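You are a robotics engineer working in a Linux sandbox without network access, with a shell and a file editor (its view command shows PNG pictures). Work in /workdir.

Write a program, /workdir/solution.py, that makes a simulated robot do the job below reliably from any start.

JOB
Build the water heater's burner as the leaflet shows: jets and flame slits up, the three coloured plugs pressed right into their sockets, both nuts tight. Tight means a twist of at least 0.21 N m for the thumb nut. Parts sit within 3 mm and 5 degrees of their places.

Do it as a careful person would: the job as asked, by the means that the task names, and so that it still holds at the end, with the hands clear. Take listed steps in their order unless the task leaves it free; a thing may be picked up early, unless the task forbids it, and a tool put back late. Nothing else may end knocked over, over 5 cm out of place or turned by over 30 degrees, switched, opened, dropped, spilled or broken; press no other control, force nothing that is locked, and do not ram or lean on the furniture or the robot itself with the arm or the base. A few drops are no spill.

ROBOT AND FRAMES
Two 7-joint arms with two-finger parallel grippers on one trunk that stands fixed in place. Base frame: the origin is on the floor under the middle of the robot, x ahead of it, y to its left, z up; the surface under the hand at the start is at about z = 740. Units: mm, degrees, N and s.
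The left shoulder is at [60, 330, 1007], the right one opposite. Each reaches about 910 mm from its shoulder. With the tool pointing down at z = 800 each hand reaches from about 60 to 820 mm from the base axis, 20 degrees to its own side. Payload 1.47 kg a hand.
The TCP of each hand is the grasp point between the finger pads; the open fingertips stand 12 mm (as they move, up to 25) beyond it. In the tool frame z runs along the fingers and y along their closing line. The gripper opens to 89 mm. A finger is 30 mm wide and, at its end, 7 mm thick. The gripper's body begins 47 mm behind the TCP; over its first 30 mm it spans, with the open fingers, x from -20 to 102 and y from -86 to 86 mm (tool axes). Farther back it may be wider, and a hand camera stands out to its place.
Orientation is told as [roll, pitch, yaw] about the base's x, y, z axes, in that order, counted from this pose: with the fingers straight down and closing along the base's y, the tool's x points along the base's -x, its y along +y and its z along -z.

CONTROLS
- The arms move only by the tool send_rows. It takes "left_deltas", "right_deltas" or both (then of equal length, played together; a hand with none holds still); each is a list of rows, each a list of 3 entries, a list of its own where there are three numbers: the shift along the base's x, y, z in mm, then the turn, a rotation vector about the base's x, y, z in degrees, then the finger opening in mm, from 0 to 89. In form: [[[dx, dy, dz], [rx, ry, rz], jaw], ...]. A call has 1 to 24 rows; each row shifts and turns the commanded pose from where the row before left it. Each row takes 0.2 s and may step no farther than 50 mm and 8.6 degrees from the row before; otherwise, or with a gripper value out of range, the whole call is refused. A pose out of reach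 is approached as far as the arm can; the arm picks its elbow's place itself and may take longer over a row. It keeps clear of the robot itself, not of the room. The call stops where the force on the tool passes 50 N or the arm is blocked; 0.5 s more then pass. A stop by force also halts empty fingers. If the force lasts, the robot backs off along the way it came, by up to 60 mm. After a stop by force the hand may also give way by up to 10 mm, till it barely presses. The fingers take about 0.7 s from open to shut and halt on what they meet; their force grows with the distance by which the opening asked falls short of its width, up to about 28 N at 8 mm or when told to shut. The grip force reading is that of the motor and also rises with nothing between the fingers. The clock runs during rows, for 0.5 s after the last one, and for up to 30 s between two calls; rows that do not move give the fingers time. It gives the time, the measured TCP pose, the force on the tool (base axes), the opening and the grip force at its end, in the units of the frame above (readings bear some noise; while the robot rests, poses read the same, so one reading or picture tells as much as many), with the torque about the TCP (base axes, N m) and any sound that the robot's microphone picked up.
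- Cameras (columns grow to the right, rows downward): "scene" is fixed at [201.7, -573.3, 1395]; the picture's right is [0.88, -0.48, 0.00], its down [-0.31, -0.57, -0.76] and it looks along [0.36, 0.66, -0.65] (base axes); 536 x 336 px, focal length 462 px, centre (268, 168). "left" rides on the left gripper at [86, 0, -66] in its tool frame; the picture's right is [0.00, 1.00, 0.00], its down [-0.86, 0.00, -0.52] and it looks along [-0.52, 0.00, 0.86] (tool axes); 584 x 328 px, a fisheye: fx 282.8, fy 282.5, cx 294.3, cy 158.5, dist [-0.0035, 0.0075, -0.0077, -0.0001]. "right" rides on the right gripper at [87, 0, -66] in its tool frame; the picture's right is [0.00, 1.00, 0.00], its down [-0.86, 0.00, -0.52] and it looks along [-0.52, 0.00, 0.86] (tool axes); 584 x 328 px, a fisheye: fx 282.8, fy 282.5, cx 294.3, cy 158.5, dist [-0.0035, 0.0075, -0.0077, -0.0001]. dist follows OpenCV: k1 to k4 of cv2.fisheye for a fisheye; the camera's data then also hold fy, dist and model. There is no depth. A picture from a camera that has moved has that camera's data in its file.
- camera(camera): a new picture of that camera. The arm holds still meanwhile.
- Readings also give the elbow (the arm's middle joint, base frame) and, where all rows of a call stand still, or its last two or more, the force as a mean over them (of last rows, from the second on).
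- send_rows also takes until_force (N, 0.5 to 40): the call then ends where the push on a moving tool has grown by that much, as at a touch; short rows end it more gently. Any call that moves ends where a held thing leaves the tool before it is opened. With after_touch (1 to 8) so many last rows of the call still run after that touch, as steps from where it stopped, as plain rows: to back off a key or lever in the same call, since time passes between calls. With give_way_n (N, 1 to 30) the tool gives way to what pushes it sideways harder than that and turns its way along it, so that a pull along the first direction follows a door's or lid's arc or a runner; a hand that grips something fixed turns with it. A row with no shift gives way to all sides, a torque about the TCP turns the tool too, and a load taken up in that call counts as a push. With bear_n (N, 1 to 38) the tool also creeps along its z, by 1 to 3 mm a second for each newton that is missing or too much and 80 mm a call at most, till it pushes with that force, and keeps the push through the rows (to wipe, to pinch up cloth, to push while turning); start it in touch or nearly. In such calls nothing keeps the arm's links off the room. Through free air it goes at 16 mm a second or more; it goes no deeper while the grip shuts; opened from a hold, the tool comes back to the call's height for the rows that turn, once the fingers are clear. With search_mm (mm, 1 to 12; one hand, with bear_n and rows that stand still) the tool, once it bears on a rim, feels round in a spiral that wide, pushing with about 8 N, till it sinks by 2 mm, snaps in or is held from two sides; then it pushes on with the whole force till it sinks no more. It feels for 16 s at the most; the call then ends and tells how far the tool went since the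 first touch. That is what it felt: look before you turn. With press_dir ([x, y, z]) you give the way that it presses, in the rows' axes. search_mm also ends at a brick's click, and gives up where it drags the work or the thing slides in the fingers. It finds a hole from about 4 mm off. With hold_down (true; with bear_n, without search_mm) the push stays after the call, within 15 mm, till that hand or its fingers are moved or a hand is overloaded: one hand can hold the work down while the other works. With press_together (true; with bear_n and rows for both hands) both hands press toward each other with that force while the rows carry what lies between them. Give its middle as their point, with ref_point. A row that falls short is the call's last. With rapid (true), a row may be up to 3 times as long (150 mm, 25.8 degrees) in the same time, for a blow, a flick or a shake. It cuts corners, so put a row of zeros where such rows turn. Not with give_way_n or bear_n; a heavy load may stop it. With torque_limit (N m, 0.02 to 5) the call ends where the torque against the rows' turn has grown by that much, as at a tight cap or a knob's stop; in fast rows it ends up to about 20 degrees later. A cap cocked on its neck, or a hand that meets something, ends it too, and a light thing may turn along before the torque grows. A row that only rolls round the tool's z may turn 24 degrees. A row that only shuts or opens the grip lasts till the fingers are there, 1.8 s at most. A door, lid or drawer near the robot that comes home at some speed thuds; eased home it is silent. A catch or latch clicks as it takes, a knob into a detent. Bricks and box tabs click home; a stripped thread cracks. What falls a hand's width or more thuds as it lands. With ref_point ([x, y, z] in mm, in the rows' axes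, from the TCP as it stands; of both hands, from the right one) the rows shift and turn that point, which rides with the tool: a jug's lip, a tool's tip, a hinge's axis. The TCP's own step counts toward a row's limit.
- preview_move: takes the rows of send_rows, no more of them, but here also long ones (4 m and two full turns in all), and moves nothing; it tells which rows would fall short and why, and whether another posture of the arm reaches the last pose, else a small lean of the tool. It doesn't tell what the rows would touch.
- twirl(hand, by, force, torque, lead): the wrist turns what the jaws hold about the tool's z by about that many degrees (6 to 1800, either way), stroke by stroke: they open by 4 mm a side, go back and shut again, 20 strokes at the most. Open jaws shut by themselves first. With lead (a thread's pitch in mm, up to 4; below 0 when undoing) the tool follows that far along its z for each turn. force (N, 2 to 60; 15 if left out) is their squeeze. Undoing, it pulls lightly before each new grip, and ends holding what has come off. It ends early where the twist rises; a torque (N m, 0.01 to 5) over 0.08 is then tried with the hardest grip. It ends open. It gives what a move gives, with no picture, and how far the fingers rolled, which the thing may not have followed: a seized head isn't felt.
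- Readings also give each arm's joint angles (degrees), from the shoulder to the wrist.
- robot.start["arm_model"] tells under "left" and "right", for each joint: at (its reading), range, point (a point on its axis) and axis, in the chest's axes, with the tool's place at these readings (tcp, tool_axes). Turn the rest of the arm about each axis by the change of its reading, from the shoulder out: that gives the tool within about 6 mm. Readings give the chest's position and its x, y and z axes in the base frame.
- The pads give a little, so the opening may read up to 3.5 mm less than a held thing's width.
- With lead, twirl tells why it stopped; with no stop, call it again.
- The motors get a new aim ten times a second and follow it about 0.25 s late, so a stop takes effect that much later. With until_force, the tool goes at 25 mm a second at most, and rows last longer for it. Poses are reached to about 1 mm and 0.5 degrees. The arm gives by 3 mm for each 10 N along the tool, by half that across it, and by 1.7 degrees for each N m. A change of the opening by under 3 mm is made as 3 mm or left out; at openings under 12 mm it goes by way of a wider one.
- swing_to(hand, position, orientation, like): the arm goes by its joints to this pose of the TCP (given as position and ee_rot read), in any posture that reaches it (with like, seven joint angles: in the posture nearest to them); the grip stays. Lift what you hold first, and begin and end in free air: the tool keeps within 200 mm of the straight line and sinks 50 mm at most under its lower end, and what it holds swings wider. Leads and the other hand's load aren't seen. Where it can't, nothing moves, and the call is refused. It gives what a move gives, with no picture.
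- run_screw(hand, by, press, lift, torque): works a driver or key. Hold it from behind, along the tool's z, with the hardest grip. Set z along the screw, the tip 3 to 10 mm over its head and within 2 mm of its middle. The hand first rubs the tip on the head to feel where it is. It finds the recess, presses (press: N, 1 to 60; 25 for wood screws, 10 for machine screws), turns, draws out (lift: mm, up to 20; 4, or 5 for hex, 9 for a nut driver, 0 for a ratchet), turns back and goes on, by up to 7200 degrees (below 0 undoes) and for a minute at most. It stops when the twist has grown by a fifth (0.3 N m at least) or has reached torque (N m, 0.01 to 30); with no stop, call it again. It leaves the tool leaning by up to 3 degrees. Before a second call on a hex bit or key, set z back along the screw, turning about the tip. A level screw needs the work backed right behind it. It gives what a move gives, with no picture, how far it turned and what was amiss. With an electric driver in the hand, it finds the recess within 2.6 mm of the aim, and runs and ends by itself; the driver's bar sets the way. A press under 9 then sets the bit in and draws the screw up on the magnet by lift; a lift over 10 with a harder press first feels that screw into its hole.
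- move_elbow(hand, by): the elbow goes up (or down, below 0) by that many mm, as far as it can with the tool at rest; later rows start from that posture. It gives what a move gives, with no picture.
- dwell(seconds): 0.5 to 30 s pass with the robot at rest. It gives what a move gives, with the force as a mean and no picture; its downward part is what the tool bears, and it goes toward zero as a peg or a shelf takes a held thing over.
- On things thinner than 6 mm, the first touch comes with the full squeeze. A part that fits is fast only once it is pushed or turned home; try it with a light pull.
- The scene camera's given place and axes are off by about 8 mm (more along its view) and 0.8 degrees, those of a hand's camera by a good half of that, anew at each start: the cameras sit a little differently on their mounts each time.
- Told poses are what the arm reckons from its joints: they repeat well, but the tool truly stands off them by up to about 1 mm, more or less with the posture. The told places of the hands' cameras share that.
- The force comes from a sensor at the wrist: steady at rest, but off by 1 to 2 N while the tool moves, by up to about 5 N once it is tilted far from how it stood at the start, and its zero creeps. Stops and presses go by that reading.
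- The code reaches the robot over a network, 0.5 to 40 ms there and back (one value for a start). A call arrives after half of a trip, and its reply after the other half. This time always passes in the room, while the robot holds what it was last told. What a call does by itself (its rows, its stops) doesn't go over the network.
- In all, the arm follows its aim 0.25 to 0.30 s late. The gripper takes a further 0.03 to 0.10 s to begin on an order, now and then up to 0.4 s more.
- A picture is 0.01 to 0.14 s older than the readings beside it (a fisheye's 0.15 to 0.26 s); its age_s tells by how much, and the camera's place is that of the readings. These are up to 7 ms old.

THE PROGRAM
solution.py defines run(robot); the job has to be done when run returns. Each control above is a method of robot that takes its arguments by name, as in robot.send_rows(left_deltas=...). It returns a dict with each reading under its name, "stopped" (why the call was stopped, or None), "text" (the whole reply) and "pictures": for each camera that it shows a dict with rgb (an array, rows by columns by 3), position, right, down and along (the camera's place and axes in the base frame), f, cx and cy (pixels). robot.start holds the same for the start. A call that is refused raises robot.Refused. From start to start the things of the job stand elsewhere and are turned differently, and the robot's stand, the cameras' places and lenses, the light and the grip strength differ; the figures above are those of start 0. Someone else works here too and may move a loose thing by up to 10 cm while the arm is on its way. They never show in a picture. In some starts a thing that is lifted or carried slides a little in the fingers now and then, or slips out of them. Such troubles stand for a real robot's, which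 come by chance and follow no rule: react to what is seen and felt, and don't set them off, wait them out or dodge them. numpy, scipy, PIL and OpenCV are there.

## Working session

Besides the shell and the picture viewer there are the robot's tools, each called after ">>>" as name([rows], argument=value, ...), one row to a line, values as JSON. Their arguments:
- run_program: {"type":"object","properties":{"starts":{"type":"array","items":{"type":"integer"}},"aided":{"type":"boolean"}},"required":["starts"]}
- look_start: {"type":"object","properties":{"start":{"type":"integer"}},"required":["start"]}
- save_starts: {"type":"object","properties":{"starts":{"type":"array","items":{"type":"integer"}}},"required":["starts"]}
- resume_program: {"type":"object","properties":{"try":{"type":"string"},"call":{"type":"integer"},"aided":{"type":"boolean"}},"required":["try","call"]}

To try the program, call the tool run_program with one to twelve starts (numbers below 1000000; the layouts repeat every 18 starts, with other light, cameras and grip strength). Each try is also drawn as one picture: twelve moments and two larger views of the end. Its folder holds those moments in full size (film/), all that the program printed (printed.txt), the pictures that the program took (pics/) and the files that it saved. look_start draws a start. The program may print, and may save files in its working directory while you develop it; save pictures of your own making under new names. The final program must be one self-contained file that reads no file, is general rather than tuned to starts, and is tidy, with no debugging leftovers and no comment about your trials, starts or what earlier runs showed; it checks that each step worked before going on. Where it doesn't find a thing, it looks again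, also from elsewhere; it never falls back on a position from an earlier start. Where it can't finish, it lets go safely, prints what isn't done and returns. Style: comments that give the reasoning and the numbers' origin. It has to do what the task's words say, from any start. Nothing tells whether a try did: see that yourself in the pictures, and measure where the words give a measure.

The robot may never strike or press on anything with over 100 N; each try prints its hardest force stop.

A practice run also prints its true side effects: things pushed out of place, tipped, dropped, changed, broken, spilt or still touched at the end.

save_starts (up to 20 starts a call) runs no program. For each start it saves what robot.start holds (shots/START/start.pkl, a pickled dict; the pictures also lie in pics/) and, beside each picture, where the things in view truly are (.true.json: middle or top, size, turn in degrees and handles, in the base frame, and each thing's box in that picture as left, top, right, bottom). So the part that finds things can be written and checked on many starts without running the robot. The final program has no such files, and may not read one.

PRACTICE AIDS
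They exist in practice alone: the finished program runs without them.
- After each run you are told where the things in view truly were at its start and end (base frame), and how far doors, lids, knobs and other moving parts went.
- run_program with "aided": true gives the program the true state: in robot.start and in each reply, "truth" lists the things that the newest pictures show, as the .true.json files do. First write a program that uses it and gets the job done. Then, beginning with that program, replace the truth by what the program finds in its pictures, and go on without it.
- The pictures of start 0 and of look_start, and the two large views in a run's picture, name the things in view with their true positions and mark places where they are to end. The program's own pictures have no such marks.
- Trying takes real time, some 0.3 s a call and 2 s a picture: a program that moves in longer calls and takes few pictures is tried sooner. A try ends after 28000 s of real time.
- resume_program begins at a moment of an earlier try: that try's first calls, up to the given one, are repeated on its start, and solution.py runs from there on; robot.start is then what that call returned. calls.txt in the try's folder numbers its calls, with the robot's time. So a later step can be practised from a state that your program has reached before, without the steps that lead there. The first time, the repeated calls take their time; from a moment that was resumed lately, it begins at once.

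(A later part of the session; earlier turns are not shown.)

```bash
cd /workdir && cat src/h_job.py
```

```text
# ---------------------------------------------------------------------------------------------
# The job.
# ---------------------------------------------------------------------------------------------


class Step:
    """A part's place in the frame's axes, and the turns about it that are as good. `entry` is how high
    above it a part that misses comes to rest; one that sinks `sink` deeper has found its way in."""

    def __init__(self, name, kind, place, yaws, entry, sink):
        self.name, self.kind, self.entry, self.sink = name, kind, entry, sink
        self.places = [place @ turn(2, yaw) for yaw in yaws]

    def holds(self, pose):
        """Whether a part at a pose in the frame's axes has found its way in."""
        off = apply(pose - self.places[0], self.kind.shape.middle)
        return norm(off[:2]) < 4 and off[2] < self.entry - self.sink and pose[2, 2] > 0.99


# In the leaflet's order. The manifold meets its cradle's rim first, and a bar the teeth of the combs.
# A plug sinks 6 mm or more before its fit begins, a nut 4.5 mm before its thread does.
STEPS = [Step("jet manifold", MANIFOLDS, shift(z=FLOOR), (0, 180), 12.4, 5.5),
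         *[Step(colour + " plug", PLUG_KINDS[colour], shift(x, SOCKET_Y, SOCKET_TOP), range(0, 360, 20), PIN, 4.2)
           for colour, (x, _) in SOCKETS.items()],
         *[Step(f"bar {n + 1}", BARS, shift(x, 0, SLOT_BOTTOM), (90, 270), 20.5, 9) for n, x in enumerate(SLOTS)],
         Step("clamp strap", STRAPS, shift(z=POST_TOP), (0, 180), STUD_TOP - POST_TOP, 9),
         *[Step(f"thumb nut {n + 1}", NUTS, shift(x, 0, POST_TOP + 9), range(0, 360, 45), STUD_TOP - POST_TOP - 9, 2.7)
           for n, x in enumerate((-STUD_X, STUD_X))]]
# Camera places over one half of the table, 410 mm up: close enough together that several see each point.
SURVEY = ((400, 390), (400, 220), (400, 50), (580, 50), (580, 220), (580, 390), (760, 390), (760, 220), (760, 50))
SURVEY_SHIFTS = ((0, 0), (-50, 60), (-20, -50))  # each new survey looks from elsewhere
# Where a part is tried, from its aim: a hole takes it from about 0.6 mm off, and the aim is good to 2 mm.
PECKS = [(0, 0), *circle(0, 0, 0, 1.1, 6)[:, :2], (0, 0), *circle(0, 0, 0, 2.2, 12)[:, :2], (0, 0)]
SOLID = [FRAME, *(kind.shape for kind in PARTS)]
TRIES = 8  # at one step: enough to look twice, clear the way, and have the part slip again
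TUG = 6.0  # newtons: no part weighs over 2, and the frame would come up at about 13
CLOSE_UP = (5, 3, 2, 1.3, 1, 1)  # search widths in pixels; from close by a millimetre is two of them
SEEN = 0.35  # a shape that is there matches by 0.5 or more


def camera_at(x, y, z, yaw, pitch=31):
    """The tool's pose that puts its camera at a point; at 31 degrees of pitch it looks straight down."""
    return shift(x, y, z) @ turn(2, yaw) @ turn(1, pitch) @ DOWN @ shift(-86, 0, 66)


def parked(side, loaded=False):
    """Where a hand waits; with a load it stays over the table."""
    x, y, z, yaw = (390, 220, 1010, -20) if loaded else (280, 520, 1100, 40)
    return shift(x, y * side, z) @ turn(2, 180 + yaw * side) @ DOWN


def above(tool):
    return shift(*lift_way(tool)) @ tool


class Stuck(Mishap):
    """A part cannot be got at."""


class Job:
    def __init__(self, robot):
        self.arms = {arm.side: arm for arm in (Arm(robot, "left"), Arm(robot, "right"))}
        self.things = []  # everything on the table
        self.frame = None
        self.built = {}  # the parts in the burner, with their poses in the frame's axes
        self.done = {}  # the steps that are done, with their parts
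        self.part = None  # the part in work
        self.load = self.grasp = None  # the part in a hand, and how it was taken
        self.surveys = 0
        self.step = STEPS[0]  # debug
        self.misses = []  # hands and tool poses with which something has gone wrong

    def around(self, thing=None):
        """The things that stand about, but for one and for what is being carried."""
        return [other for other in self.things if other is not thing and other is not self.load]

    def loose(self, kind):
        return [thing for thing in self.things if thing.kind is kind and thing not in self.built]

    def to_do(self):
        return [step for step in STEPS if step not in self.done]

    def in_burner(self, thing, margin=0):
        x, y, _ = apply(inv(self.frame.pose), thing.middle)
        return abs(x) < STUD_X + margin and abs(y) < 59 + margin

    # Moving ------------------------------------------------------------------------------------

    def move(self, arm, goal):
        """Takes a hand to a pose through free air; returns whether the arm could follow."""
        if max(gap(arm.tool, goal)) < 3:
            return True
        load = None if arm.held is None else apply(arm.held, self.load.shape.corners)
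        way = plan_way(arm.tool, goal, arm.side, arm.jaw or arm.width, self.around(), load)
        if way is None:
            raise Mishap("there is no free way for the hand")
        if not arm.follow(way) and arm.stopped != "out of reach":
            raise Mishap(f"the hand was stopped on its way ({arm.stopped})")
        return max(gap(arm.tool, goal)) < 6

    def park(self, arm):
        """Draws an arm back and unwinds it."""
        goal = parked(arm.side, arm.held is not None)
        if not self.move(arm, goal):
            raise Mishap("the arm cannot be drawn back")
        arm.unwind(goal)

    def retreat(self, arm):
        """Gets a hand out of whatever it has run into: it rises till there is a free way back."""
        for _ in range(5):
            try:
                return self.park(arm)
            except Mishap:
                arm.go(above(arm.tool), 10, until_force=15)
        arm.unwind(parked(arm.side, arm.held is not None))

    def travel(self, arm, goal, fresh=False):
        """Takes a hand to its work, with the other one out of the way and no joint at its end."""
        self.park(self.arms[-arm.side])
        # Past 90 degrees the shoulder is about to turn over, and would soon meet its end.
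        if not self.move(arm, goal) or abs(arm.joints[[0, 2]]).max() > (90 if fresh else 165):
            self.park(arm)
            if not self.move(arm, goal):
                raise Mishap("the arm cannot reach its work")

    # Looking -----------------------------------------------------------------------------------

    def overview(self, arm):
        """Pictures of one half of the table, from above everything on it; each time from other places."""
        arm.jaw, views = OPEN, []
        dx, dy = SURVEY_SHIFTS[self.surveys % len(SURVEY_SHIFTS)]
        for x, y in SURVEY:
            arm.go(camera_at(x + dx, (y + dy) * arm.side, 1150, 180))
            views.append(arm.look())
        arm.go(parked(arm.side))
        return views

    def burner(self):
        """The frame and the parts in it as one kind of thing; the bars give it a second outline, 86 mm up."""
        if not self.built:
            return FRAMES
        parts = [apply(place, solid) for thing, place in self.built.items() for solid in thing.shape.solids]
        shape = Shape(FRAME.solids + parts, step=4.0)
        return Kind("burner", shape, [*FRAMES.rests, (shift(), 86)], FRAMES.paint, FRAMES.yaws)

    def kept(self):
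        """The things whose poses are better known than a survey would find them."""
        return [self.frame, *(thing for thing in self.things if thing.handled and thing is not self.part)]

    def survey(self):
        """Looks over the table, again if the frame is not to be seen, and takes stock. Returns the pictures."""
        burner = self.burner()
        for _ in SURVEY_SHIFTS:
            halves = {arm: self.overview(arm) for arm in self.arms.values()}
            self.surveys += 1
            if self.frame is None:
                for own in halves.values():
                    place_camera(own)
                    balance_camera(own)
            views = sum(halves.values(), [])
            leaflets = find_leaflets(views)
            # Plugs hide much of the sockets' colours, so a weak find gets a hearing, and so does the last pose.
            guesses = [thing.pose for thing in find(burner, 1, views, leaflets, least=0.1) + [self.frame] if thing]
            pose, match = best_of(fit(burner.shape, guess, nearest(views, guess, 5)) for guess in guesses)
            print("   survey", len(guesses), self.frame and (pose - self.frame.pose)[:2, 3], round(match, 2))
            if match > SEEN:
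                break
        else:
            raise Mishap("the burner's frame is not to be seen")
        if self.frame is None:
            self.things, self.frame = leaflets, Thing(FRAME, pose, FRAMES)
            for arm, own in halves.items():
                pose = self.calibrate(arm, own, pose)
        self.set_frame(pose)
        self.things = take_stock(views, [*leaflets, *self.kept()])
        print("   stock", [(t.kind.name, t.pose[:3, 3].round().astype(int).tolist()) for t in self.things if t.kind is self.step.kind and t not in self.built])
        return views

    def look_round(self, arm, point, tool, yaws):
        """Pictures of a point from several sides, counted from its bearing. `tool` is the tool's pose from
        the point; where the arm cannot be there, it stays higher or nearer its shoulder."""
        arm.jaw, views = OPEN, []
        inward = (shoulder(arm.side) - point) * [1, 1, 0]
        ways = itertools.product(np.arange(0, 0.5, 0.05), range(0, 121, 30))
        ways = sorted(ways, key=lambda way: 600 * way[0] + way[1])
        for yaw in heading(-inward) + np.array(yaws):
            for share, rise in ways:
                pose = shift(*point + share * inward + rise * UP) @ turn(2, yaw) @ tool
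                if max(view_cost(shift(z=z) @ pose, arm.side, OPEN, self.things) for z in (0, 20)) < 4:
                    with contextlib.suppress(Mishap):
                        self.travel(arm, pose)
                        views.append(arm.look())
                    break
        self.retreat(arm)
        return views

    def calibrate(self, arm, overview, frame):
        """A camera that is turned on its mount sees the frame elsewhere from each side; that tells
        the turn. Returns the frame's pose."""
        close = self.look_round(arm, frame[:3, 3], camera_at(0, 0, 310, 0, 20), (60, 180, 300))
        for widths in ((5, 4, 3, 2, 1.5), (2, 1.5, 1)):
            views = close + nearest(overview, frame, 3)
            frame, _ = fit(FRAME, frame, views, widths=widths, mount_doubt=(0, 0, 0, 0.5, 0.5, 0.5))
            place_camera(overview)
        return frame

    def begin(self):
        for arm in self.arms.values():
            arm.go(shift(z=max(0, 1060 - arm.tool[2, 3])) @ arm.tool)  # above the leaflets' tops
            arm.go(parked(arm.side))
        self.survey()

    def seek(self, step, views, untouched):
        """Finds the part in work, wherever it has fallen, and takes stock again. Whatever the survey has
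        found of its kind, but for the `untouched` poses, may be that part in another rest, or nothing at all."""
        kind, part = FALLEN[step.kind], self.part
        doubtful = [t for t in self.loose(step.kind) if all(gap(t.pose, pose)[0] > 6 for pose in untouched)]
        known = [t for t in self.things if t.kind and t not in doubtful]
        guesses = [t.pose for t in doubtful] + [part.pose, self.frame.pose @ step.places[0]]
        best, belief = None, 0.0
        for pose in likely_falls(kind, views, known, part.middle, guesses):
            point = apply(pose, kind.shape.middle)
            arm, near = self.arms[1 if point[1] > 0 else -1], beside(pose, known)
            close = self.look_round(arm, point, shift(-60, 0, 110) @ DOWN, (45, 135, 225, 315))
            seen = jolted(kind, pose, [unexplained(view, near) for view in close + nearest(views, pose, 2)], near)
            print("   seek", point, apply(seen[0], kind.shape.middle), round(np.degrees(np.arccos(seen[0][2, 2]))), round(seen[1], 2))
            best, belief = best_of([(best, belief), seen])
            if belief > 0.45:  # a part in the open gets 0.4 to 0.7, one among others 0.3, and a look-alike less
                break
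        known = [thing for thing in self.things if thing.kind is LEAFLETS] + self.kept()
        if belief > 0.25:
            part.pose = settled(kind, best, part.pose)
            self.things = take_stock(views, [*known, part])
        else:
            self.things = take_stock(views, known, [part])

    def look_again(self, step):
        """Takes stock after a mishap. A part that has been handled, or is missing, may lie any way up."""
        untouched = [thing.pose for thing in self.loose(step.kind) if thing is not self.part]
        views = self.survey()
        if not (self.part and self.part.handled):
            if sum(thing.kind is step.kind for thing in self.things) == PARTS[step.kind]:
                self.part = None
                return
            self.part = Thing(step.kind.shape, (self.part or self.frame).pose, step.kind)
            self.part.handled = True
        self.seek(step, views, untouched)

    def set_frame(self, seen):
        """The frame carries along the parts in it."""
        self.frame.pose = shift(*seen[:2, 3], TABLE) @ turn(2, heading(seen[:, 0]))
        for thing, place in self.built.items():
            thing.pose = self.frame.pose @ place

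    def check_frame(self, view):
        """Finds the frame and returns its pose as the camera sees it:
        height and tilt are left free, which takes up the errors of arm and camera."""
        hiding = [*self.built, *([self.load] if self.load else [])]
        seen, match = fit(FRAME, self.frame.pose, [view], (2, 2, 1.5, 0.3, 0.3, 1), others=hiding, widths=CLOSE_UP)
        if match < SEEN:
            raise Mishap("the frame is not where it was")
        self.set_frame(seen)
        return seen

    def check_load(self, arm, view):
        """Sees to it that the part is still in the fingers, and fits it with the hand's own camera. The
        pads hold it square, but it may have slid along them; a plug is tilted, so that can be any way."""
        if not self.still_holds(arm):
            raise Mishap("the part has slipped out of the fingers")
        thing, taken = self.load, arm.tool @ arm.taken
        pads = shift(*apply(arm.tool, [0, 0, 15])) @ turn(2, heading(arm.tool[:3, 1]) - 90)
        pads = pads @ turn(0, np.degrees(np.arcsin(arm.tool[2, 1])))
        doubt = (1.5 if thing.kind.name in SOCKETS else 0.7, 0.3, 1.5, 0.2, 0.5, 0.3)
        thing.pose, _ = fit(thing.shape, taken, [view], doubt, pads, widths=(4, 3, 2, 1.3, 1, 1))
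        print("   held", (inv(pads) @ thing.pose @ inv(taken) @ pads)[:3, 3], round(_, 2))
        arm.held = inv(arm.tool) @ thing.pose

    # Handling ----------------------------------------------------------------------------------

    def pick(self, arm, thing, grasp):
        """Finds a part again from close by, and grips it."""
< truncated lines 284-298 >
...ound(gap(pose, thing.pose)[1], 1), round(match, 2))
        if match < 0.2:
            raise Mishap("the part is not where it was")
        thing.pose, self.grasp = pose, grasp
        self.take(arm, thing, pose @ grasp.tool, inv(grasp.held), grasp.width)

    def take(self, arm, thing, tool, held, width):
        """Comes down to a pose and grips. `held` is where the part then is in the tool's axes."""
        opening = arm.jaw
        arm.go(shift(*0.6 * lift_way(tool)) @ tool)
        arm.go(tool, 3, until_force=5)
        if gap(arm.tool, tool)[0] > 4:
            raise Mishap("the fingers met something on their way down")
        arm.grip(0)
        if not -4 < arm.width - width < 3:  # the pads give by up to 3.5 mm
            arm.grip(opening)
            raise Mishap("the fingers did not close on the part")
        self.load, arm.held, arm.taken, thing.handled = thing, held, held, True

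    def lift(self, arm):
        """Lifts the part in the fingers; a nut as high as the studs may have to be run off one first."""
        if self.load.kind is NUTS and self.load.pose[2, 3] > TABLE + POST_TOP:
            self.unscrew(arm)
        if not arm.go(above(arm.tool), 5, until_force=TUG):
            raise Mishap(f"the part did not come up ({arm.stopped})")
        self.check_load(arm, arm.look())

    def release(self, arm):
        arm.press(0)
        self.load.pose = arm.tool @ arm.held
        arm.grip(min(arm.width + 8, OPEN))
        self.load = arm.held = None
        arm.go(above(arm.tool), 15)

    def lay_down(self, arm, spot):
        """Sets the part in the fingers down at a pose, allowing for how it has slid."""
        thing, tool = self.load, spot @ self.grasp.laid
        self.travel(arm, above(tool))
        self.check_load(arm, arm.look())
        tool = shift(*apply(tool @ (inv(self.grasp.held) - arm.held), thing.shape.middle)[:2]) @ tool
        tool = shift(z=TABLE - thing.shape.foot(tool @ arm.held)) @ tool
        if arm.go(shift(z=6) @ tool, 4, until_force=5):
            arm.go(shift(z=-3) @ tool, 1.5, until_force=3)
        if not self.still_holds(arm):
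            raise Mishap("the part has slipped out of the fingers")
        if arm.tool[2, 3] > tool[2, 3] + 12:  # more than it can have slid
            raise Mishap("something lies where the part was to be laid down")
        self.release(arm)
        thing.pose = spot

    def put_aside(self, arm):
        """Lays down the part in the fingers, wherever there is room."""
        handy = (spot for spot in free_spots(self.load, STAGES[self.load.kind][self.grasp.stage], self.around())
                 if stance_cost(spot @ self.grasp.laid, arm.side, arm.width + 8, self.around()) < 4)
        for spot in itertools.islice(handy, 0, 30, 10):
            with contextlib.suppress(Mishap):
                return self.lay_down(arm, spot)
            if not self.still_holds(arm):
                return
        raise Mishap("there is nowhere to lay the part down")

    def still_holds(self, arm):
        """Whether the part is still in the fingers: they are told to shut, so without it they close.
        A move ends where a part slips out, so the hand is then over the place where it fell."""
        if arm.held is not None:
            arm.rest(3)
            if arm.width < 1:
                self.load.pose = arm.tool @ arm.held
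                self.load = arm.held = None
        return arm.held is not None

    def snap_home(self, arm, home):
        """Pushes a plug harder and harder till it snaps; push fits take up to 30 N. A plug that jams or
        slides in the fingers stands straight again once it is let go, and is then gripped anew."""
        for _ in range(3):
            for force in (14, 22, 30, 38):
                arm.press(force)
                if "snap" in arm.heard:
                    return
            arm.press(0)
            arm.grip(arm.width + 8)
            arm.go(shift(z=5) @ home)
            arm.grip(0)
        raise Mishap("the plug did not snap home")

    def tighten(self, arm):
        """Runs a nut down its stud. One twirl gives a good two turns, and the thread takes six."""
        arm.press(0)
        turned, tight = 0, False
        while not tight and turned < 12 * 360:
            more, tight = arm.twirl(1800)
            turned += max(more, 360 * (not tight))
        print("   turned", turned, tight)
        if tight and turned > 4 * 360:
            return
        if tight:  # it has jammed on the way
            self.unscrew(arm)
        arm.grip(0)
        raise Mishap("the nut did not run down its stud")

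    def unscrew(self, arm):
        """Turns a nut back till it has come off; the twirl then ends with the fingers on it."""
        wrist = arm.joints[6]
        for _ in range(6):
            arm.twirl(-1800)
            if arm.width < 30:
                break
        arm.grip(0)
        if arm.go(shift(z=15) @ arm.tool, 3, until_force=TUG):
            arm.roll_to(wrist)

    def insert(self, arm, step, place):
        """Brings the part in the fingers over its place, with frame and part in the same picture, and
        lowers it till it is in. Where it meets a rim it feels for the way in, peck by peck.
        Returns the pose in which the tool would have it right home."""
        frame = self.frame.pose

        def tool_at(height):
            return shift(z=height) @ frame @ place @ inv(arm.held)

        def height():
            return (arm.tool @ arm.held - frame @ place)[2, 3]

        # It arrives clear of the studs if the arm reaches that high, as the frame may have been moved.
        clear = max(STUD_TOP + 25 - self.load.shape.foot(place), step.entry + 40)
        arrival = min(np.linspace(clear, step.entry + 30, 6),
                      key=lambda level: view_cost(tool_at(level), arm.side, arm.width, []) - level / 10)
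        self.travel(arm, tool_at(arrival))
        for level in (step.entry + 8, step.entry + 3):
            view = arm.look()
            self.check_load(arm, view)
            frame = self.check_frame(view)
            if not arm.go(tool_at(level), 5, until_force=10):
                raise Mishap(f"the hand was stopped above the burner ({arm.stopped})")
        rim = step.entry
        for offset in PECKS:
            arm.settle(shift(*offset) @ tool_at(step.entry + 3))
            arm.go(shift(z=-3 - height()) @ arm.tool, 1.5, until_force=7)
            print("   touch", round(height(), 1))
            if not self.still_holds(arm):
                break
            if height() < rim - step.sink:
                return shift(z=-height()) @ arm.tool
            rim = max(rim, min(height(), step.entry + 3))
            arm.go(shift(z=3) @ arm.tool)
        raise Mishap("the part did not find its way in")

    def sits(self, arm, thing, place):
        """Whether a part is seen in its place. Seen from above, its height is twice as doubtful as the rest."""
        view = arm.look()
        goal = self.check_frame(view) @ place
        hiding = [self.frame, *self.built]
        pose, match = fit(thing.shape, goal, [view], (2, 2, 3, 2, 2, 2), others=hiding, widths=CLOSE_UP)
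        print("   confirm", (pose - goal)[:3, 3], rotvec(pose @ inv(goal)), round(match, 2))
        return match > SEEN and norm((pose - goal)[:3, 3] / [3, 3, 7]) < 1 and gap(pose, goal)[1] < 3.5

    def seat(self, arm, step, place, home):
        """Makes fast a part that has found its way in. A plug is heard to snap and a nut is felt to come
        tight; the other parts just lie there, so they are looked at, and taken out again if they lie badly."""
        thing = self.load
        wrist = arm.joints[6]
        if step.kind is NUTS:
            self.tighten(arm)
            self.release(arm)
            arm.roll_to(wrist)
        elif step.kind.name in SOCKETS:
            self.snap_home(arm, home)
            self.release(arm)
        else:
            arm.press(8)
            arm.press(0)
            grip = arm.tool, arm.held, arm.width
            self.release(arm)
            if not self.sits(arm, thing, place):
                self.take(arm, thing, *grip)
                raise Mishap("the part does not sit in its place")
        self.built[thing], self.done[step] = place, thing
        thing.pose = self.frame.pose @ place

    def choose(self, step):
        """Chooses the part in work and returns its plan. No other goes in while one lies astray in the burner."""
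        loose = sorted(self.loose(step.kind),
                       key=lambda thing: (thing is not self.part, not self.in_burner(thing), abs(thing.pose[1, 3])))
        if not loose or self.part not in (None, loose[0]):
            raise Stuck("the part is not to be seen")
        targets, self.part = [self.frame.pose @ place for place in step.places], loose[0]
        for thing in loose[:1] if self.in_burner(self.part) else loose:
            plan = plan_move(thing, targets, self.around(thing), self.misses)
            if plan:
                self.part = thing
                return plan
        raise Stuck("there is no way to take the part")

    def install(self, step):
        """Takes a part to its place, if need be by way of spots where it is turned or can be gripped better."""
        for _ in range(5):
            side, grasp, pose, final = self.choose(step)
            thing, arm, place = self.part, self.arms[side], inv(self.frame.pose) @ pose
            print("   plan", "LR"[side < 0], grasp.width, grasp.stage, final, round(norm(lean_and_yaw(thing.pose @ grasp.tool)[0])))
            there = final and step.holds(inv(self.frame.pose) @ thing.pose)  # it has fallen into its place
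            if there and step.kind in (MANIFOLDS, BARS, STRAPS):
                thing.pose = shift(z=(pose - thing.pose)[2, 3]) @ thing.pose
            self.misses.append((side, thing.pose @ grasp.tool))  # till it has worked
            self.pick(arm, thing, grasp)
            arm.heard = ""
            if there:
                return self.seat(arm, step, place, shift(z=(pose - thing.pose)[2, 3]) @ arm.tool)
            self.lift(arm)
            self.misses[-1] = (side, pose @ grasp.laid)
            if final:
                return self.seat(arm, step, place, self.insert(arm, step, place))
            self.lay_down(arm, pose)
            self.misses.pop()
        raise Mishap("the part could not be laid handily")

    # Mishaps -----------------------------------------------------------------------------------

    def take_out(self):
        """Takes the part in work out of the burner and lays it on the table."""
        thing = self.part
        if thing not in self.things:
            raise Stuck("the part is not to be seen")
        if self.in_burner(thing, 10):
            picks = ways_to_take(thing, self.around(thing), self.misses)
            if not picks:
                raise Stuck("there is no way to take the part")
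            _, side, grasp, _ = picks[0]
            print("   out", thing.kind.name, "LR"[side < 0], grasp.width, grasp.stage, round(norm(lean_and_yaw(thing.pose @ grasp.tool)[0])))
            self.misses.append((side, thing.pose @ grasp.tool))
            self.pick(self.arms[side], thing, grasp)
            self.lift(self.arms[side])
            self.put_aside(self.arms[side])

    def drag(self, thing):
        """Draws a part into the open. The pads grip better than the table does, and 8 N is four times its weight."""
        plan = plan_drag(thing, self.around(thing))
        print("   drag", plan and plan[2])
        if plan:
            side, tool, way = plan
            arm = self.arms[side]
            arm.grip(0)
            self.travel(arm, above(tool), fresh=True)
            arm.go(shift(z=-8) @ tool, 3, until_force=3)
            if arm.stopped and arm.tool[2, 3] < tool[2, 3] + 8:
                arm.go(shift(*way) @ arm.tool, 4, bear_n=8, press_dir=[0, 0, -1])
                thing.pose, thing.handled = shift(*way) @ thing.pose, True
            arm.go(above(arm.tool), 15)
            self.park(arm)

    def make_room(self):
        """Helps a part that cannot be got at. If it is in the burner, or was lost within a hand's width of it,
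        whatever covers the floor there comes out, the manifold only when that was not enough."""
        part, seen = self.part, self.part in self.things
        covers = ([step for step in reversed(self.done) if step.kind in (NUTS, STRAPS, BARS)]
                  or [step for step in self.done if step.kind is MANIFOLDS])
        if covers and self.in_burner(part, 0 if seen else 100):
            for step in covers:
                cover = self.done.pop(step)
                del self.built[cover]
                with contextlib.suppress(Stuck):
                    self.complete(step, cover)
            self.part = part
        elif seen:
            with contextlib.suppress(Mishap):
                self.drag(part)

    def free_hands(self):
        """Empties both hands and parks them. A part that is stuck is left where it is."""
        for arm in self.arms.values():
            if self.still_holds(arm):
                arm.press(0)
                if arm.go(above(arm.tool), 5, until_force=TUG) or arm.stopped == "out of reach":
                    self.put_aside(arm)
                elif self.still_holds(arm):
                    self.release(arm)
            self.retreat(arm)

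    def complete(self, step, cover=None):
        """Does a step, or undoes it by taking out its part, the `cover`. After a mishap it clears up, takes stock anew
        and tries again. A part that has had to be dug out waits on the table till its step is due again."""
        self.misses, self.part, stuck = [], cover, 0
        for tries_left in range(TRIES)[::-1]:
            self.step = step  # debug
            try:
                return self.take_out() if cover or step is not self.to_do()[0] else self.install(step)
            except Mishap as mishap:
                print(f"{step.name}: {mishap}")
                stuck += isinstance(mishap, Stuck)
                if not tries_left or cover and stuck > 1:
                    raise
                cornered = isinstance(mishap, Stuck) and stuck > 1  # a second look has not helped
            self.free_hands()
            if cornered:
                self.make_room()
            self.look_again(step)

    def build(self):
        self.begin()
        for _ in range(4 * len(STEPS)):  # steps that were undone come again
            if self.to_do():
                print("   \n" + self.to_do()[0].name)
                self.complete(self.to_do()[0])


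def run(robot):
    job = Job(robot)
    try:
        job.build()
    except Mishap as mishap:
        print(f"Stopped: {mishap}.")
    try:
        job.free_hands()
    except Mishap as mishap:
        print(f"The hands are not clear: {mishap}.")
    print("Not done: " + ", ".join(step.name for step in job.to_do()) if job.to_do() else "The burner is built.")
```

```bash
cd /workdir && cat src/a_geom.py src/b_parts.py src/c_view.py
```

```text
"""Builds the water heater's burner: jet manifold, three plugs, six bars, clamp strap and two thumb nuts.

The hand cameras survey the table, and each thing is found by fitting its shape to the edges in their
pictures. For each part a hand and a grasp are chosen that suit both where it lies and where it goes. It is
found again from close by, checked in the fingers, aimed with part and frame in one picture, and lowered
by feel. A step counts as done once the part is seen in its place, heard to snap home or felt to come tight.
After any mishap the hands are cleared, the table is surveyed anew, and the step is tried again.
"""

import contextlib
import copy
import itertools
import operator

import cv2
import numpy as np
from scipy.ndimage import map_coordinates
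from scipy.optimize import approx_fprime, least_squares
from scipy.spatial import ConvexHull
from scipy.spatial.transform import Rotation
from scipy.stats import qmc

# ---------------------------------------------------------------------------------------------
# Poses. A pose is a 4 x 4 matrix; lengths are in mm, angles in degrees.
# ---------------------------------------------------------------------------------------------

TABLE = 740.0  # height of the work top, from the task
UP = np.array([0.0, 0.0, 1.0])
DOWN = np.diag([-1.0, 1.0, -1.0, 1.0])  # the tool at zero roll, pitch and yaw


def turn(axis, angle):
    """The pose (or stack of poses) of a turn about x, y or z (0, 1, 2)."""
    angle = np.radians(angle)
    i, j = (axis + 1) % 3, (axis + 2) % 3
    pose = np.tile(np.eye(4), np.shape(angle) + (1, 1))
    pose[..., i, i] = pose[..., j, j] = np.cos(angle)
    pose[..., j, i], pose[..., i, j] = np.sin(angle), -np.sin(angle)
    return pose


def shift(x=0.0, y=0.0, z=0.0):
    pose = np.eye(4)
    pose[:3, 3] = x, y, z
    return pose


def nudge(six):
    """The pose of a shift and a rotation vector."""
    pose = shift(*six[:3])
    pose[:3, :3] = Rotation.from_rotvec(six[3:], degrees=True).as_matrix()
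    return pose


def rotvec(pose):
    return Rotation.from_matrix(pose[:3, :3]).as_rotvec(degrees=True)


def inv(pose):
    return np.linalg.inv(pose)


def apply(pose, points):
    return np.asarray(points, float) @ pose[:3, :3].T + pose[:3, 3]


def norm(vectors):
    return np.linalg.norm(vectors, axis=-1)


def heading(vector):
    return np.degrees(np.arctan2(vector[1], vector[0]))


def gap(a, b):
    """Distance and angle between two poses."""
    return norm(a[:3, 3] - b[:3, 3]), norm(rotvec(inv(a) @ b))


# ---------------------------------------------------------------------------------------------
# Shapes: unions of convex solids, with sample points along their edges.
# ---------------------------------------------------------------------------------------------


def box(xs, ys, zs):
    return np.array(list(itertools.product(xs, ys, zs)), float)


def circle(x, y, z, radius, sides=20):
    a = np.arange(sides) * 2 * np.pi / sides
    return np.c_[x + radius * np.cos(a), y + radius * np.sin(a), np.full(sides, z)]


def hole(x, y, z, radius):
    return circle(x, y, z, radius, 12), UP


def rod(x, y, z0, z1, r0, r1=None):
    """An upright cylinder or cone."""
    return np.r_[circle(x, y, z0, r0), circle(x, y, z1, r1 or r0)]


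class Shape:
    """Solids are corner lists; marks are closed outlines on faces, each with the way that its face looks."""

    def __init__(self, solids, marks=(), step=3.0):
        self.solids = solids
        planes, edges = [], []
        for index, corners in enumerate(solids):
            hull = ConvexHull(corners)
            planes.append(np.unique(hull.equations.round(5) + 0.0, axis=0))
            for face, others in enumerate(hull.neighbors):
                for k, other in enumerate(others):
                    n1, n2 = hull.equations[[face, other], :3]
                    if face < other and n1 @ n2 < 0.999:
                        a, b = corners[np.delete(hull.simplices[face], k)]
                        edges.append((a, b, n1, n2, n1 @ n2 < 0.8, index))
        for outline, normal in marks:
            edges += [(a, b, normal, normal, True, -1) for a, b in zip(outline, np.roll(outline, 1, 0))]
        self.planes = np.concatenate(planes)
        self.first = np.cumsum([0] + [len(p) for p in planes[:-1]])
        rows = []
        for a, b, n1, n2, sharp, index in edges:
            count = max(1, round(norm(b - a) / step))
            rows += [np.r_[a + (b - a) * (i + 0.5) / count, (b - a) / norm(b - a), n1, n2, sharp, index,
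                           norm(b - a) / count] for i in range(count)]
        rows = np.array(rows)
        # Where two solids join there is no edge to be seen.
        rows = rows[((self.outside(rows[:, :3]) < 0.05).sum(1) < 2) | (rows[:, 13] < 0)]
        self.points, self.tangents, self.n1, self.n2 = (rows[:, i:i + 3] for i in (0, 3, 6, 9))
        self.sharp, self.solid, self.lengths = rows[:, 12] > 0, rows[:, 13].astype(int), rows[:, 14]
        self.corners = np.concatenate(solids)
        self.middle = (self.corners.min(0) + self.corners.max(0)) / 2
        self.first_corner = np.cumsum([0] + [len(corners) for corners in solids[:-1]])
        normals = self.planes[:, :3].round(1) * np.sign(self.planes[:, :3] @ [0.9, 0.31, 0.1])[:, None]
        self.axes = np.unique(normals + 0.0, axis=0)

    def foot(self, pose):
        """The height of the lowest point at a pose."""
        return apply(pose, self.corners)[:, 2].min()

    def outside(self, points):
        """About how far each point is outside each solid; inside, that is below zero."""
        return np.maximum.reduceat(points @ self.planes[:, :3].T + self.planes[:, 3], self.first, 1)

    def hides(self, points, eye):
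        """Which of the points the shape hides from the eye (all in the shape's own axes)."""
        height = points @ self.planes[:, :3].T + self.planes[:, 3]
        rate = (eye - points) @ self.planes[:, :3].T + 1e-9
        at = -height / rate
        enter = np.maximum.reduceat(np.where(rate < 0, at, 0), self.first, 1)
        leave = np.minimum.reduceat(np.where(rate > 0, at, 1), self.first, 1)
        return (np.maximum(enter, 0) < np.minimum(leave, 1)).any(1)

    def shown(self, eye):
        """Indices of the edge samples that the eye sees: outlines and sharp creases."""
        one = np.sum((eye - self.points) * self.n1, 1) > 0
        two = np.sum((eye - self.points) * self.n2, 1) > 0
        seen = np.flatnonzero((one != two) | (one & two & self.sharp))
        lifted = self.points[seen] + 0.2 * (self.n1[seen] + self.n2[seen])
        return seen[~self.hides(lifted, eye)]


# ---------------------------------------------------------------------------------------------
# The parts, as measured in close pictures. Each has its origin in the middle of its underside.
# ---------------------------------------------------------------------------------------------

SLOTS = (-75, -45, -15, 15, 45, 75)  # along the frame's x, from the white socket's side
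SOCKETS = {"white": (-40, 3.9), "blue": (0, 5.2), "red": (40, 3.6)}  # x and the hole's radius
SOCKET_Y, SOCKET_TOP = -79.0, 51.8
STUD_X, STUD_TOP, POST_TOP = 112.8, 106.4, 86.7
FLOOR, SLOT_BOTTOM = 3.2, 31.6


def frame_shape():
    solids = [box((-125.1, 125.1), (-58.6, 58.6), (0, FLOOR)), box((-55.6, 55.6), (-94, -58.9), (0, 33.6))]
    cuts = [-97.7] + [x + side * 6.4 for x in SLOTS for side in (-1, 1)] + [97.7]
    for s in (-1, 1):
        wall, comb = (s * 55.6, s * 58.9), (s * 38.4, s * 41.7)
        solids += [np.r_[box((-97.7, 97.7), wall, (FLOOR, 42.9)), box((-97.7, 97.7), (s * 57.2, wall[1]), (48.1,))],
                   box((-97.7, 97.7), comb, (FLOOR, SLOT_BOTTOM)),
                   box((s * 105.4, s * 120.9), (-11.6, 11.6), (FLOOR, POST_TOP)),
                   rod(s * STUD_X, 0, POST_TOP, STUD_TOP, 3),
                   box((s * 95.6, s * 97.5), (-9.5, 9.5), (FLOOR, 15.6))]
        solids += [box((s * 72, s * 97.5), (t * 9.5, t * 11.4), (FLOOR, 15.6)) for t in (-1, 1)]
        for a, b in zip(cuts[::2], cuts[1::2]):  # the combs' teeth, chamfered toward the slots
            tip = a + 2.8 * (a > -97), b - 2.8 * (b < 97)
            solids.append(np.r_[box((a, b), comb, (SLOT_BOTTOM, 46.6)), box(tip, comb, (52.1,))])
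    solids += [rod(x, SOCKET_Y, 33.6, SOCKET_TOP, 10.7) for x, _ in SOCKETS.values()]
    return Shape(solids, [hole(x, SOCKET_Y, SOCKET_TOP, bore) for x, bore in SOCKETS.values()], 4.0)


def plug_shape(pin, root, point):
    """A plug's origin is where its body meets its pin; z runs toward the long tip."""
    shape = Shape([rod(0, 0, -PIN, 0, pin), np.r_[rod(0, 0, 0, 20.5, BODY), circle(0, 0, 23.2, 4.9)],
                   rod(0, 0, 23.2, 45.3, root, point)], step=2.0)
    if point < 1.5:  # a thin, shiny wire shows its highlights rather than its edges
        shape.lengths[shape.solid == 2] *= 0.25
    return shape


PIN, BODY = 14.5, 7.5  # a plug's pin's length and its body's radius
FRAME = frame_shape()
MANIFOLD = Shape([box((-94.8, 94.8), (-8.9, 8.9), (0, 18))] + [rod(x, 0, 18, 26.2, 3.9, 1.3) for x in SLOTS])
BAR = Shape([np.r_[box((-54.7, 54.7), (-5.9, 5.9), (6, 54.6)), box((-50.2, 50.2), (-5.9, 5.9), (0,))]])
# Each side of a bar bears a bead like a Y that opens toward the slits: it tells which way up a fallen bar is.
BEAD = np.array([(1, 0, 5), (1, 0, 28.4), (30, 0, 41.8), (48, 0, 43.2), (48, 0, 45.2), (30, 0, 43.8), (0.1, 0, 30.2)])
BEADED_BAR = Shape(BAR.solids, [(np.r_[BEAD, BEAD[::-1] * (-1, 1, 1)] + (0, 5.9 * s, 0), np.array([0, s, 0]))
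                                for s in (-1, 1)])
STRAP = Shape([box((-125, 125), (-11, 11), (0, 8.7))], [hole(s * STUD_X, 0, 8.7, 3.5) for s in (-1, 1)])
NUT = Shape([rod(0, 0, 4.2, 14, 13.9), rod(0, 0, 0, 4.2, 7)], [hole(0, 0, 14, 2.9), (circle(0, 0, 0, 3.4, 12), -UP)])
PLUGS = {"white": plug_shape(3.8, 1.1, 1.1), "blue": plug_shape(4.8, 3.4, 4.6), "red": plug_shape(3.1, 2.9, 2.0)}
# A leaflet is a board that leans back from its foot; a stand fills the space behind it.
BOARD = Shape([np.r_[box((-210.5, 210.5), (0, 2), (1,)), box((-210.5, 210.5), (150, 152), (267,))]], step=8.0)
LEAFLET = Shape([np.r_[BOARD.corners, box((-210.5, 210.5), (195,), (0,))]], step=100.0)


def fingertip(opening):
    """How far the fingers end beyond the TCP: they swing on links 55 mm long."""
    return np.sqrt(55 ** 2 - ((opening - 19) / 2) ** 2) - 29.7


def finger_solids(opening, grow=0.0):
    """In tool axes, for each finger: its pad, its thicker back, its heel, and the knuckle that drives it."""
    tip, half = fingertip(opening), opening / 2
    outlines = ((15, ((half - grow, tip), (half + 7, tip), (half + 7, tip - 45), (half - grow, tip - 45))),
                (15, ((half + 3, tip - 14), (half + 13, tip - 14), (half + 13, tip - 75), (half + 3, tip - 75))),
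                (12, ((half + 13, tip - 43), (half + 26, tip - 56), (half + 26, tip - 75), (half + 13, tip - 75))),
                (7, ((half + 26, tip - 56), (51 + 0.78 * half, -37 - 0.72 * half), (52, -90), (half, tip - 75))))
    return [np.array([(x * (wide + grow), s * (y + grow * (y > half)), z + grow) for y, z in outline for x in (-1, 1)])
            for s in (-1, 1) for wide, outline in outlines]


# Straight stretches of the outline that the open fingers show to their own camera, in tool axes.
FINGER_OUTLINE = np.concatenate([np.linspace(a, b, 12) * (1, s, 1) for s in (-1, 1) for a, b in (
    ((12, 55.0, -20), (12, 55.0, -2)), ((12, 48.5, 13.1), (12, 53.0, 13.1)),
    ((10, 45.4, 11.8), (-12, 45.4, 11.8)), ((-16, 45.4, 8), (-16, 45.4, -20)))])


# ---------------------------------------------------------------------------------------------
# Pictures, and fitting shapes to their edges.
# ---------------------------------------------------------------------------------------------


def sample(image, pixels):
    """Bilinear look-up for a 2-D array of pixel places."""
    pixels = pixels.astype(np.float32)
    return cv2.remap(image, pixels[..., 0], pixels[..., 1], cv2.INTER_LINEAR)


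class Camera:
    """What is learned of a hand camera, for all its pictures."""

    def __init__(self):
        self.mount = np.zeros(6)  # corrects its told place: a shift and a turn about the TCP, in tool axes
        self.table = np.ones(3)  # the table's colour as it sees it


class View:
    """A picture of a hand camera."""

    def __init__(self, picture, camera, tool, opening):
        self.camera, self.mount, self.tool, self.opening = camera, camera.mount, tool, opening
        self.told = np.eye(4)
        self.told[:3] = np.array([picture[k] for k in ("right", "down", "along", "position")]).T
        self.focal = np.array([picture["f"], picture["fy"]])
        self.centre = np.array([picture["cx"], picture["cy"]])
        self.dist = np.asarray(picture["dist"], float)
        self.rgb = picture["rgb"]
        self.size = np.array(self.rgb.shape[1::-1])
        # The square root evens out the contrast between the dark frame and the light parts.
        self.tone = cv2.GaussianBlur(np.sqrt(self.rgb.astype(np.float32) / 255), (0, 0), 0.6)
        self.free = self.clear_of_fingers()

    @property
    def pose(self):
        return self.tool @ nudge(self.mount) @ inv(self.tool) @ self.told

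    def lens(self, local):
        """Pixels of points given in the camera's axes (OpenCV's fisheye model)."""
        radius = np.hypot(local[..., 0], local[..., 1]) + 1e-9
        angle = np.arctan2(radius, local[..., 2])
        bent = angle * np.polyval(np.r_[self.dist[::-1], 1], np.minimum(angle, 1.3) ** 2)
        return local[..., :2] * (bent / radius)[..., None] * self.focal + self.centre

    def project(self, points):
        return self.lens(apply(inv(self.pose), points))

    def outline(self, solid, pose):
        """The pixel outline of a convex solid; its sides bend in the fisheye, so they are subdivided."""
        between = np.linspace(solid[:, None], solid[None], 5).reshape(-1, 3)
        return cv2.convexHull(self.project(apply(pose, between)).round().astype(np.int32))

    def clear_of_fingers(self):
        """Mask of the pixels that show the room: inside the lens's image circle and beside the fingers."""
        pixels = np.stack(np.meshgrid(*map(np.arange, self.size)), -1)
        mask = (norm((pixels - self.centre) / self.focal) < 1.0).astype(np.uint8)
        for solid in finger_solids(self.opening, 1.5 if self.mount.any() else 8.0):
            cv2.fillConvexPoly(mask, self.outline(solid, self.tool), 0)
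        return cv2.erode(mask, np.ones((5, 5), np.uint8), borderValue=0) > 0

    def covers(self, pixels):
        column, row = np.moveaxis(np.clip(pixels.round(), 0, self.size - 1).astype(int), -1, 0)
        return self.free[row, column]

    def tint(self, rgb):
        """Red over green, blue over green and lightness, as logarithms and relative to the table."""
        red, green, blue = np.moveaxis(np.log((rgb + 2.0) / self.camera.table), -1, 0)
        return np.stack([red - green, blue - green, (red + green + blue) / 3], -1)


class Edges:
    """The edges of a shape that one view should show, and where it really shows them."""

    STEP = 0.025  # a change of tone per pixel that is about three times the cameras' grain

    def __init__(self, view, shape, pose, others, width):
        eye = view.pose[:3, 3]
        index = shape.shown(apply(inv(pose), eye))
        index = index[view.covers(view.project(apply(pose, shape.points[index])))]
        for other in others:
            back = inv(other.pose)
            index = index[~other.shape.hides(apply(back @ pose, shape.points[index]), apply(back, eye))]
        points = shape.points[index]
        seen = inv(view.pose) @ pose
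        local = apply(seen, points)
        self.pixels = view.lens(local)
        rates = np.stack([view.lens(local + 0.1 * axis) - self.pixels for axis in np.eye(3)], -1) / 0.1
        along = np.einsum("nij,nj->ni", rates, shape.tangents[index] @ seen[:3, :3].T)
        # An edge seen from afar or end-on has fewer pixels of its own than it has samples.
        self.weight = np.minimum(norm(along) * shape.lengths[index] / 3, 1.0)
        along /= norm(along)[:, None] + 1e-9
        across = along[:, ::-1] * [1, -1]
        # How each sample moves across its edge as the shape or the camera shifts and turns.
        slope = np.einsum("ni,nij->nj", across, rates)
        own, in_tool = slope @ seen[:3, :3], slope @ (inv(view.pose) @ view.tool)[:3, :3]
        self.by_pose = np.c_[own, np.radians(np.cross(points, own))]
        self.by_mount = -np.c_[in_tool, np.radians(np.cross(apply(inv(view.tool) @ pose, points), in_tool))]
        self.offset = self.trust = np.zeros(0)
        if len(index):
            self.measure(view, along, across, width)

    def measure(self, view, along, across, width):
        """Offset and trust of the picture's best edge within about `width` pixels of each sample."""
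        reach = np.ceil(2.5 * width) + 1
        steps = np.arange(-reach, reach + 0.1, 0.5)
        line = self.pixels[:, None] + steps[:, None] * across[:, None]
        tone = sum(sample(view.tone, line + k * along[:, None]) for k in (-1.2, 0, 1.2)) / 3
        change = norm(tone[:, 2:] - tone[:, :-2])
        left, mid, right, steps = change[:, :-2], change[:, 1:-1], change[:, 2:], steps[2:-2]
        trust = mid ** 2 / (mid ** 2 + self.STEP ** 2) * ((mid >= left) & (mid > right))
        best = np.argmax(trust * np.exp(-0.5 * (steps / width) ** 2), 1)
        at = np.arange(len(best)), best
        fine = 0.25 * (right[at] - left[at]) / (2 * mid[at] - left[at] - right[at] + 1e-9)
        self.offset, self.trust = steps[best] + np.clip(fine, -0.25, 0.25), trust[at]


FLAT = (4, 4, 0, 0, 0, 4)  # the doubt in a first guess of a thing that lies on something level
FIXED = (0,) * 6


def fit(shape, pose, views, doubt=FLAT, axes=None, others=(), widths=(3, 2, 1.3, 0.9, 0.9), mount_doubt=FIXED):
    """Moves a shape till its edges lie on those of the pictures; returns its pose and the match (0 to 1).

    `doubt` is that of the first guess, along and about `axes` (a pose; the base's axes at the shape if
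    left out). `others` may hide it. With `mount_doubt` the views are of one camera, whose
    correction is fitted too, in place."""
    local = inv(pose) @ (shift(*pose[:3, 3]) if axes is None else axes)
    turned, lever = local[:3, :3], np.radians(np.cross(local[:3, 3], local[:3, :3].T).T)
    basis = np.block([[turned, lever], [np.zeros((3, 3)), turned]]) * doubt
    total = np.zeros(12)
    for width in widths:
        edges = [Edges(view, shape, pose, others, width) for view in views]
        slopes = np.concatenate([np.c_[e.by_pose @ basis, e.by_mount * mount_doubt] for e in edges])
        offset, trust, weight = np.concatenate([[e.offset, e.trust, e.weight] for e in edges], 1)
        step = np.zeros(12)
        for _ in range(6):
            pull = weight * trust / (width ** 2 + 4 * (offset - slopes @ step) ** 2)
            step = np.linalg.solve(slopes.T @ (slopes * pull[:, None]) + np.eye(12), slopes.T @ (pull * offset) - total)
        total += step
        pose = pose @ nudge(basis @ step[:6])
        views[0].mount += step[6:] * mount_doubt
    hits = weight * trust * np.exp(-((offset - slopes @ step) ** 2))
    return pose, hits.sum() / (weight.sum() + 5)


def best_of(fits):
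    """Of several (pose, match), the one that matches best."""
    return max(fits, key=lambda result: result[1], default=(None, 0.0))


def place_camera(views):
    """Finds a camera's true place on its hand. Only the open fingers are dark in all its pictures."""
    view = views[0]
    light = np.sort([v.tone.mean(2) for v in views], 0)[-3:].mean(0)
    light = cv2.resize(light, None, fx=3, fy=3, interpolation=cv2.INTER_CUBIC)
    back, finger = np.percentile(light[600:, 400:1400], (60, 8))  # the fingers fill a fifth of this patch
    dark = (light < (back + finger) / 2).astype(np.uint8)
    depth = cv2.distanceTransform(dark, cv2.DIST_L2, 5) - cv2.distanceTransform(1 - dark, cv2.DIST_L2, 5)
    outline = apply(view.tool, FINGER_OUTLINE)

    def off_outline(place):
        view.mount[:3] = place
        pixels = np.clip(view.project(outline) * 3 + 1, 0, np.array(depth.shape[::-1]) - 1)
        return map_coordinates(depth, pixels.T[::-1], order=1) / 3

    place = view.mount[:3].copy()
    for scale in (10, 3, 1):
        place = least_squares(off_outline, place, loss="cauchy", f_scale=scale,
                              jac=lambda at: approx_fprime(at, off_outline, 0.3)).x
    view.mount[:3] = place
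    for view in views:
        view.free = view.clear_of_fingers()


def balance_camera(views):
    """Finds the table's colour: the commonest one in the middle of the pictures."""
    colours = np.concatenate([v.rgb[40:-40:6, 100:-100:6][v.free[40:-40:6, 100:-100:6]] for v in views]) + 2.0
    bluish = colours[:, 2] / colours[:, 0]  # the table is bluer than paper, wood and steel
    table = np.median(colours[bluish > np.median(bluish)], 0)
    for _ in range(5):
        ratio = np.log(colours / table)
        table = np.median(colours[(np.ptp(ratio, axis=1) < 0.1) & (abs(ratio[:, 1]) < 0.4)], 0)
    views[0].camera.table = table
```

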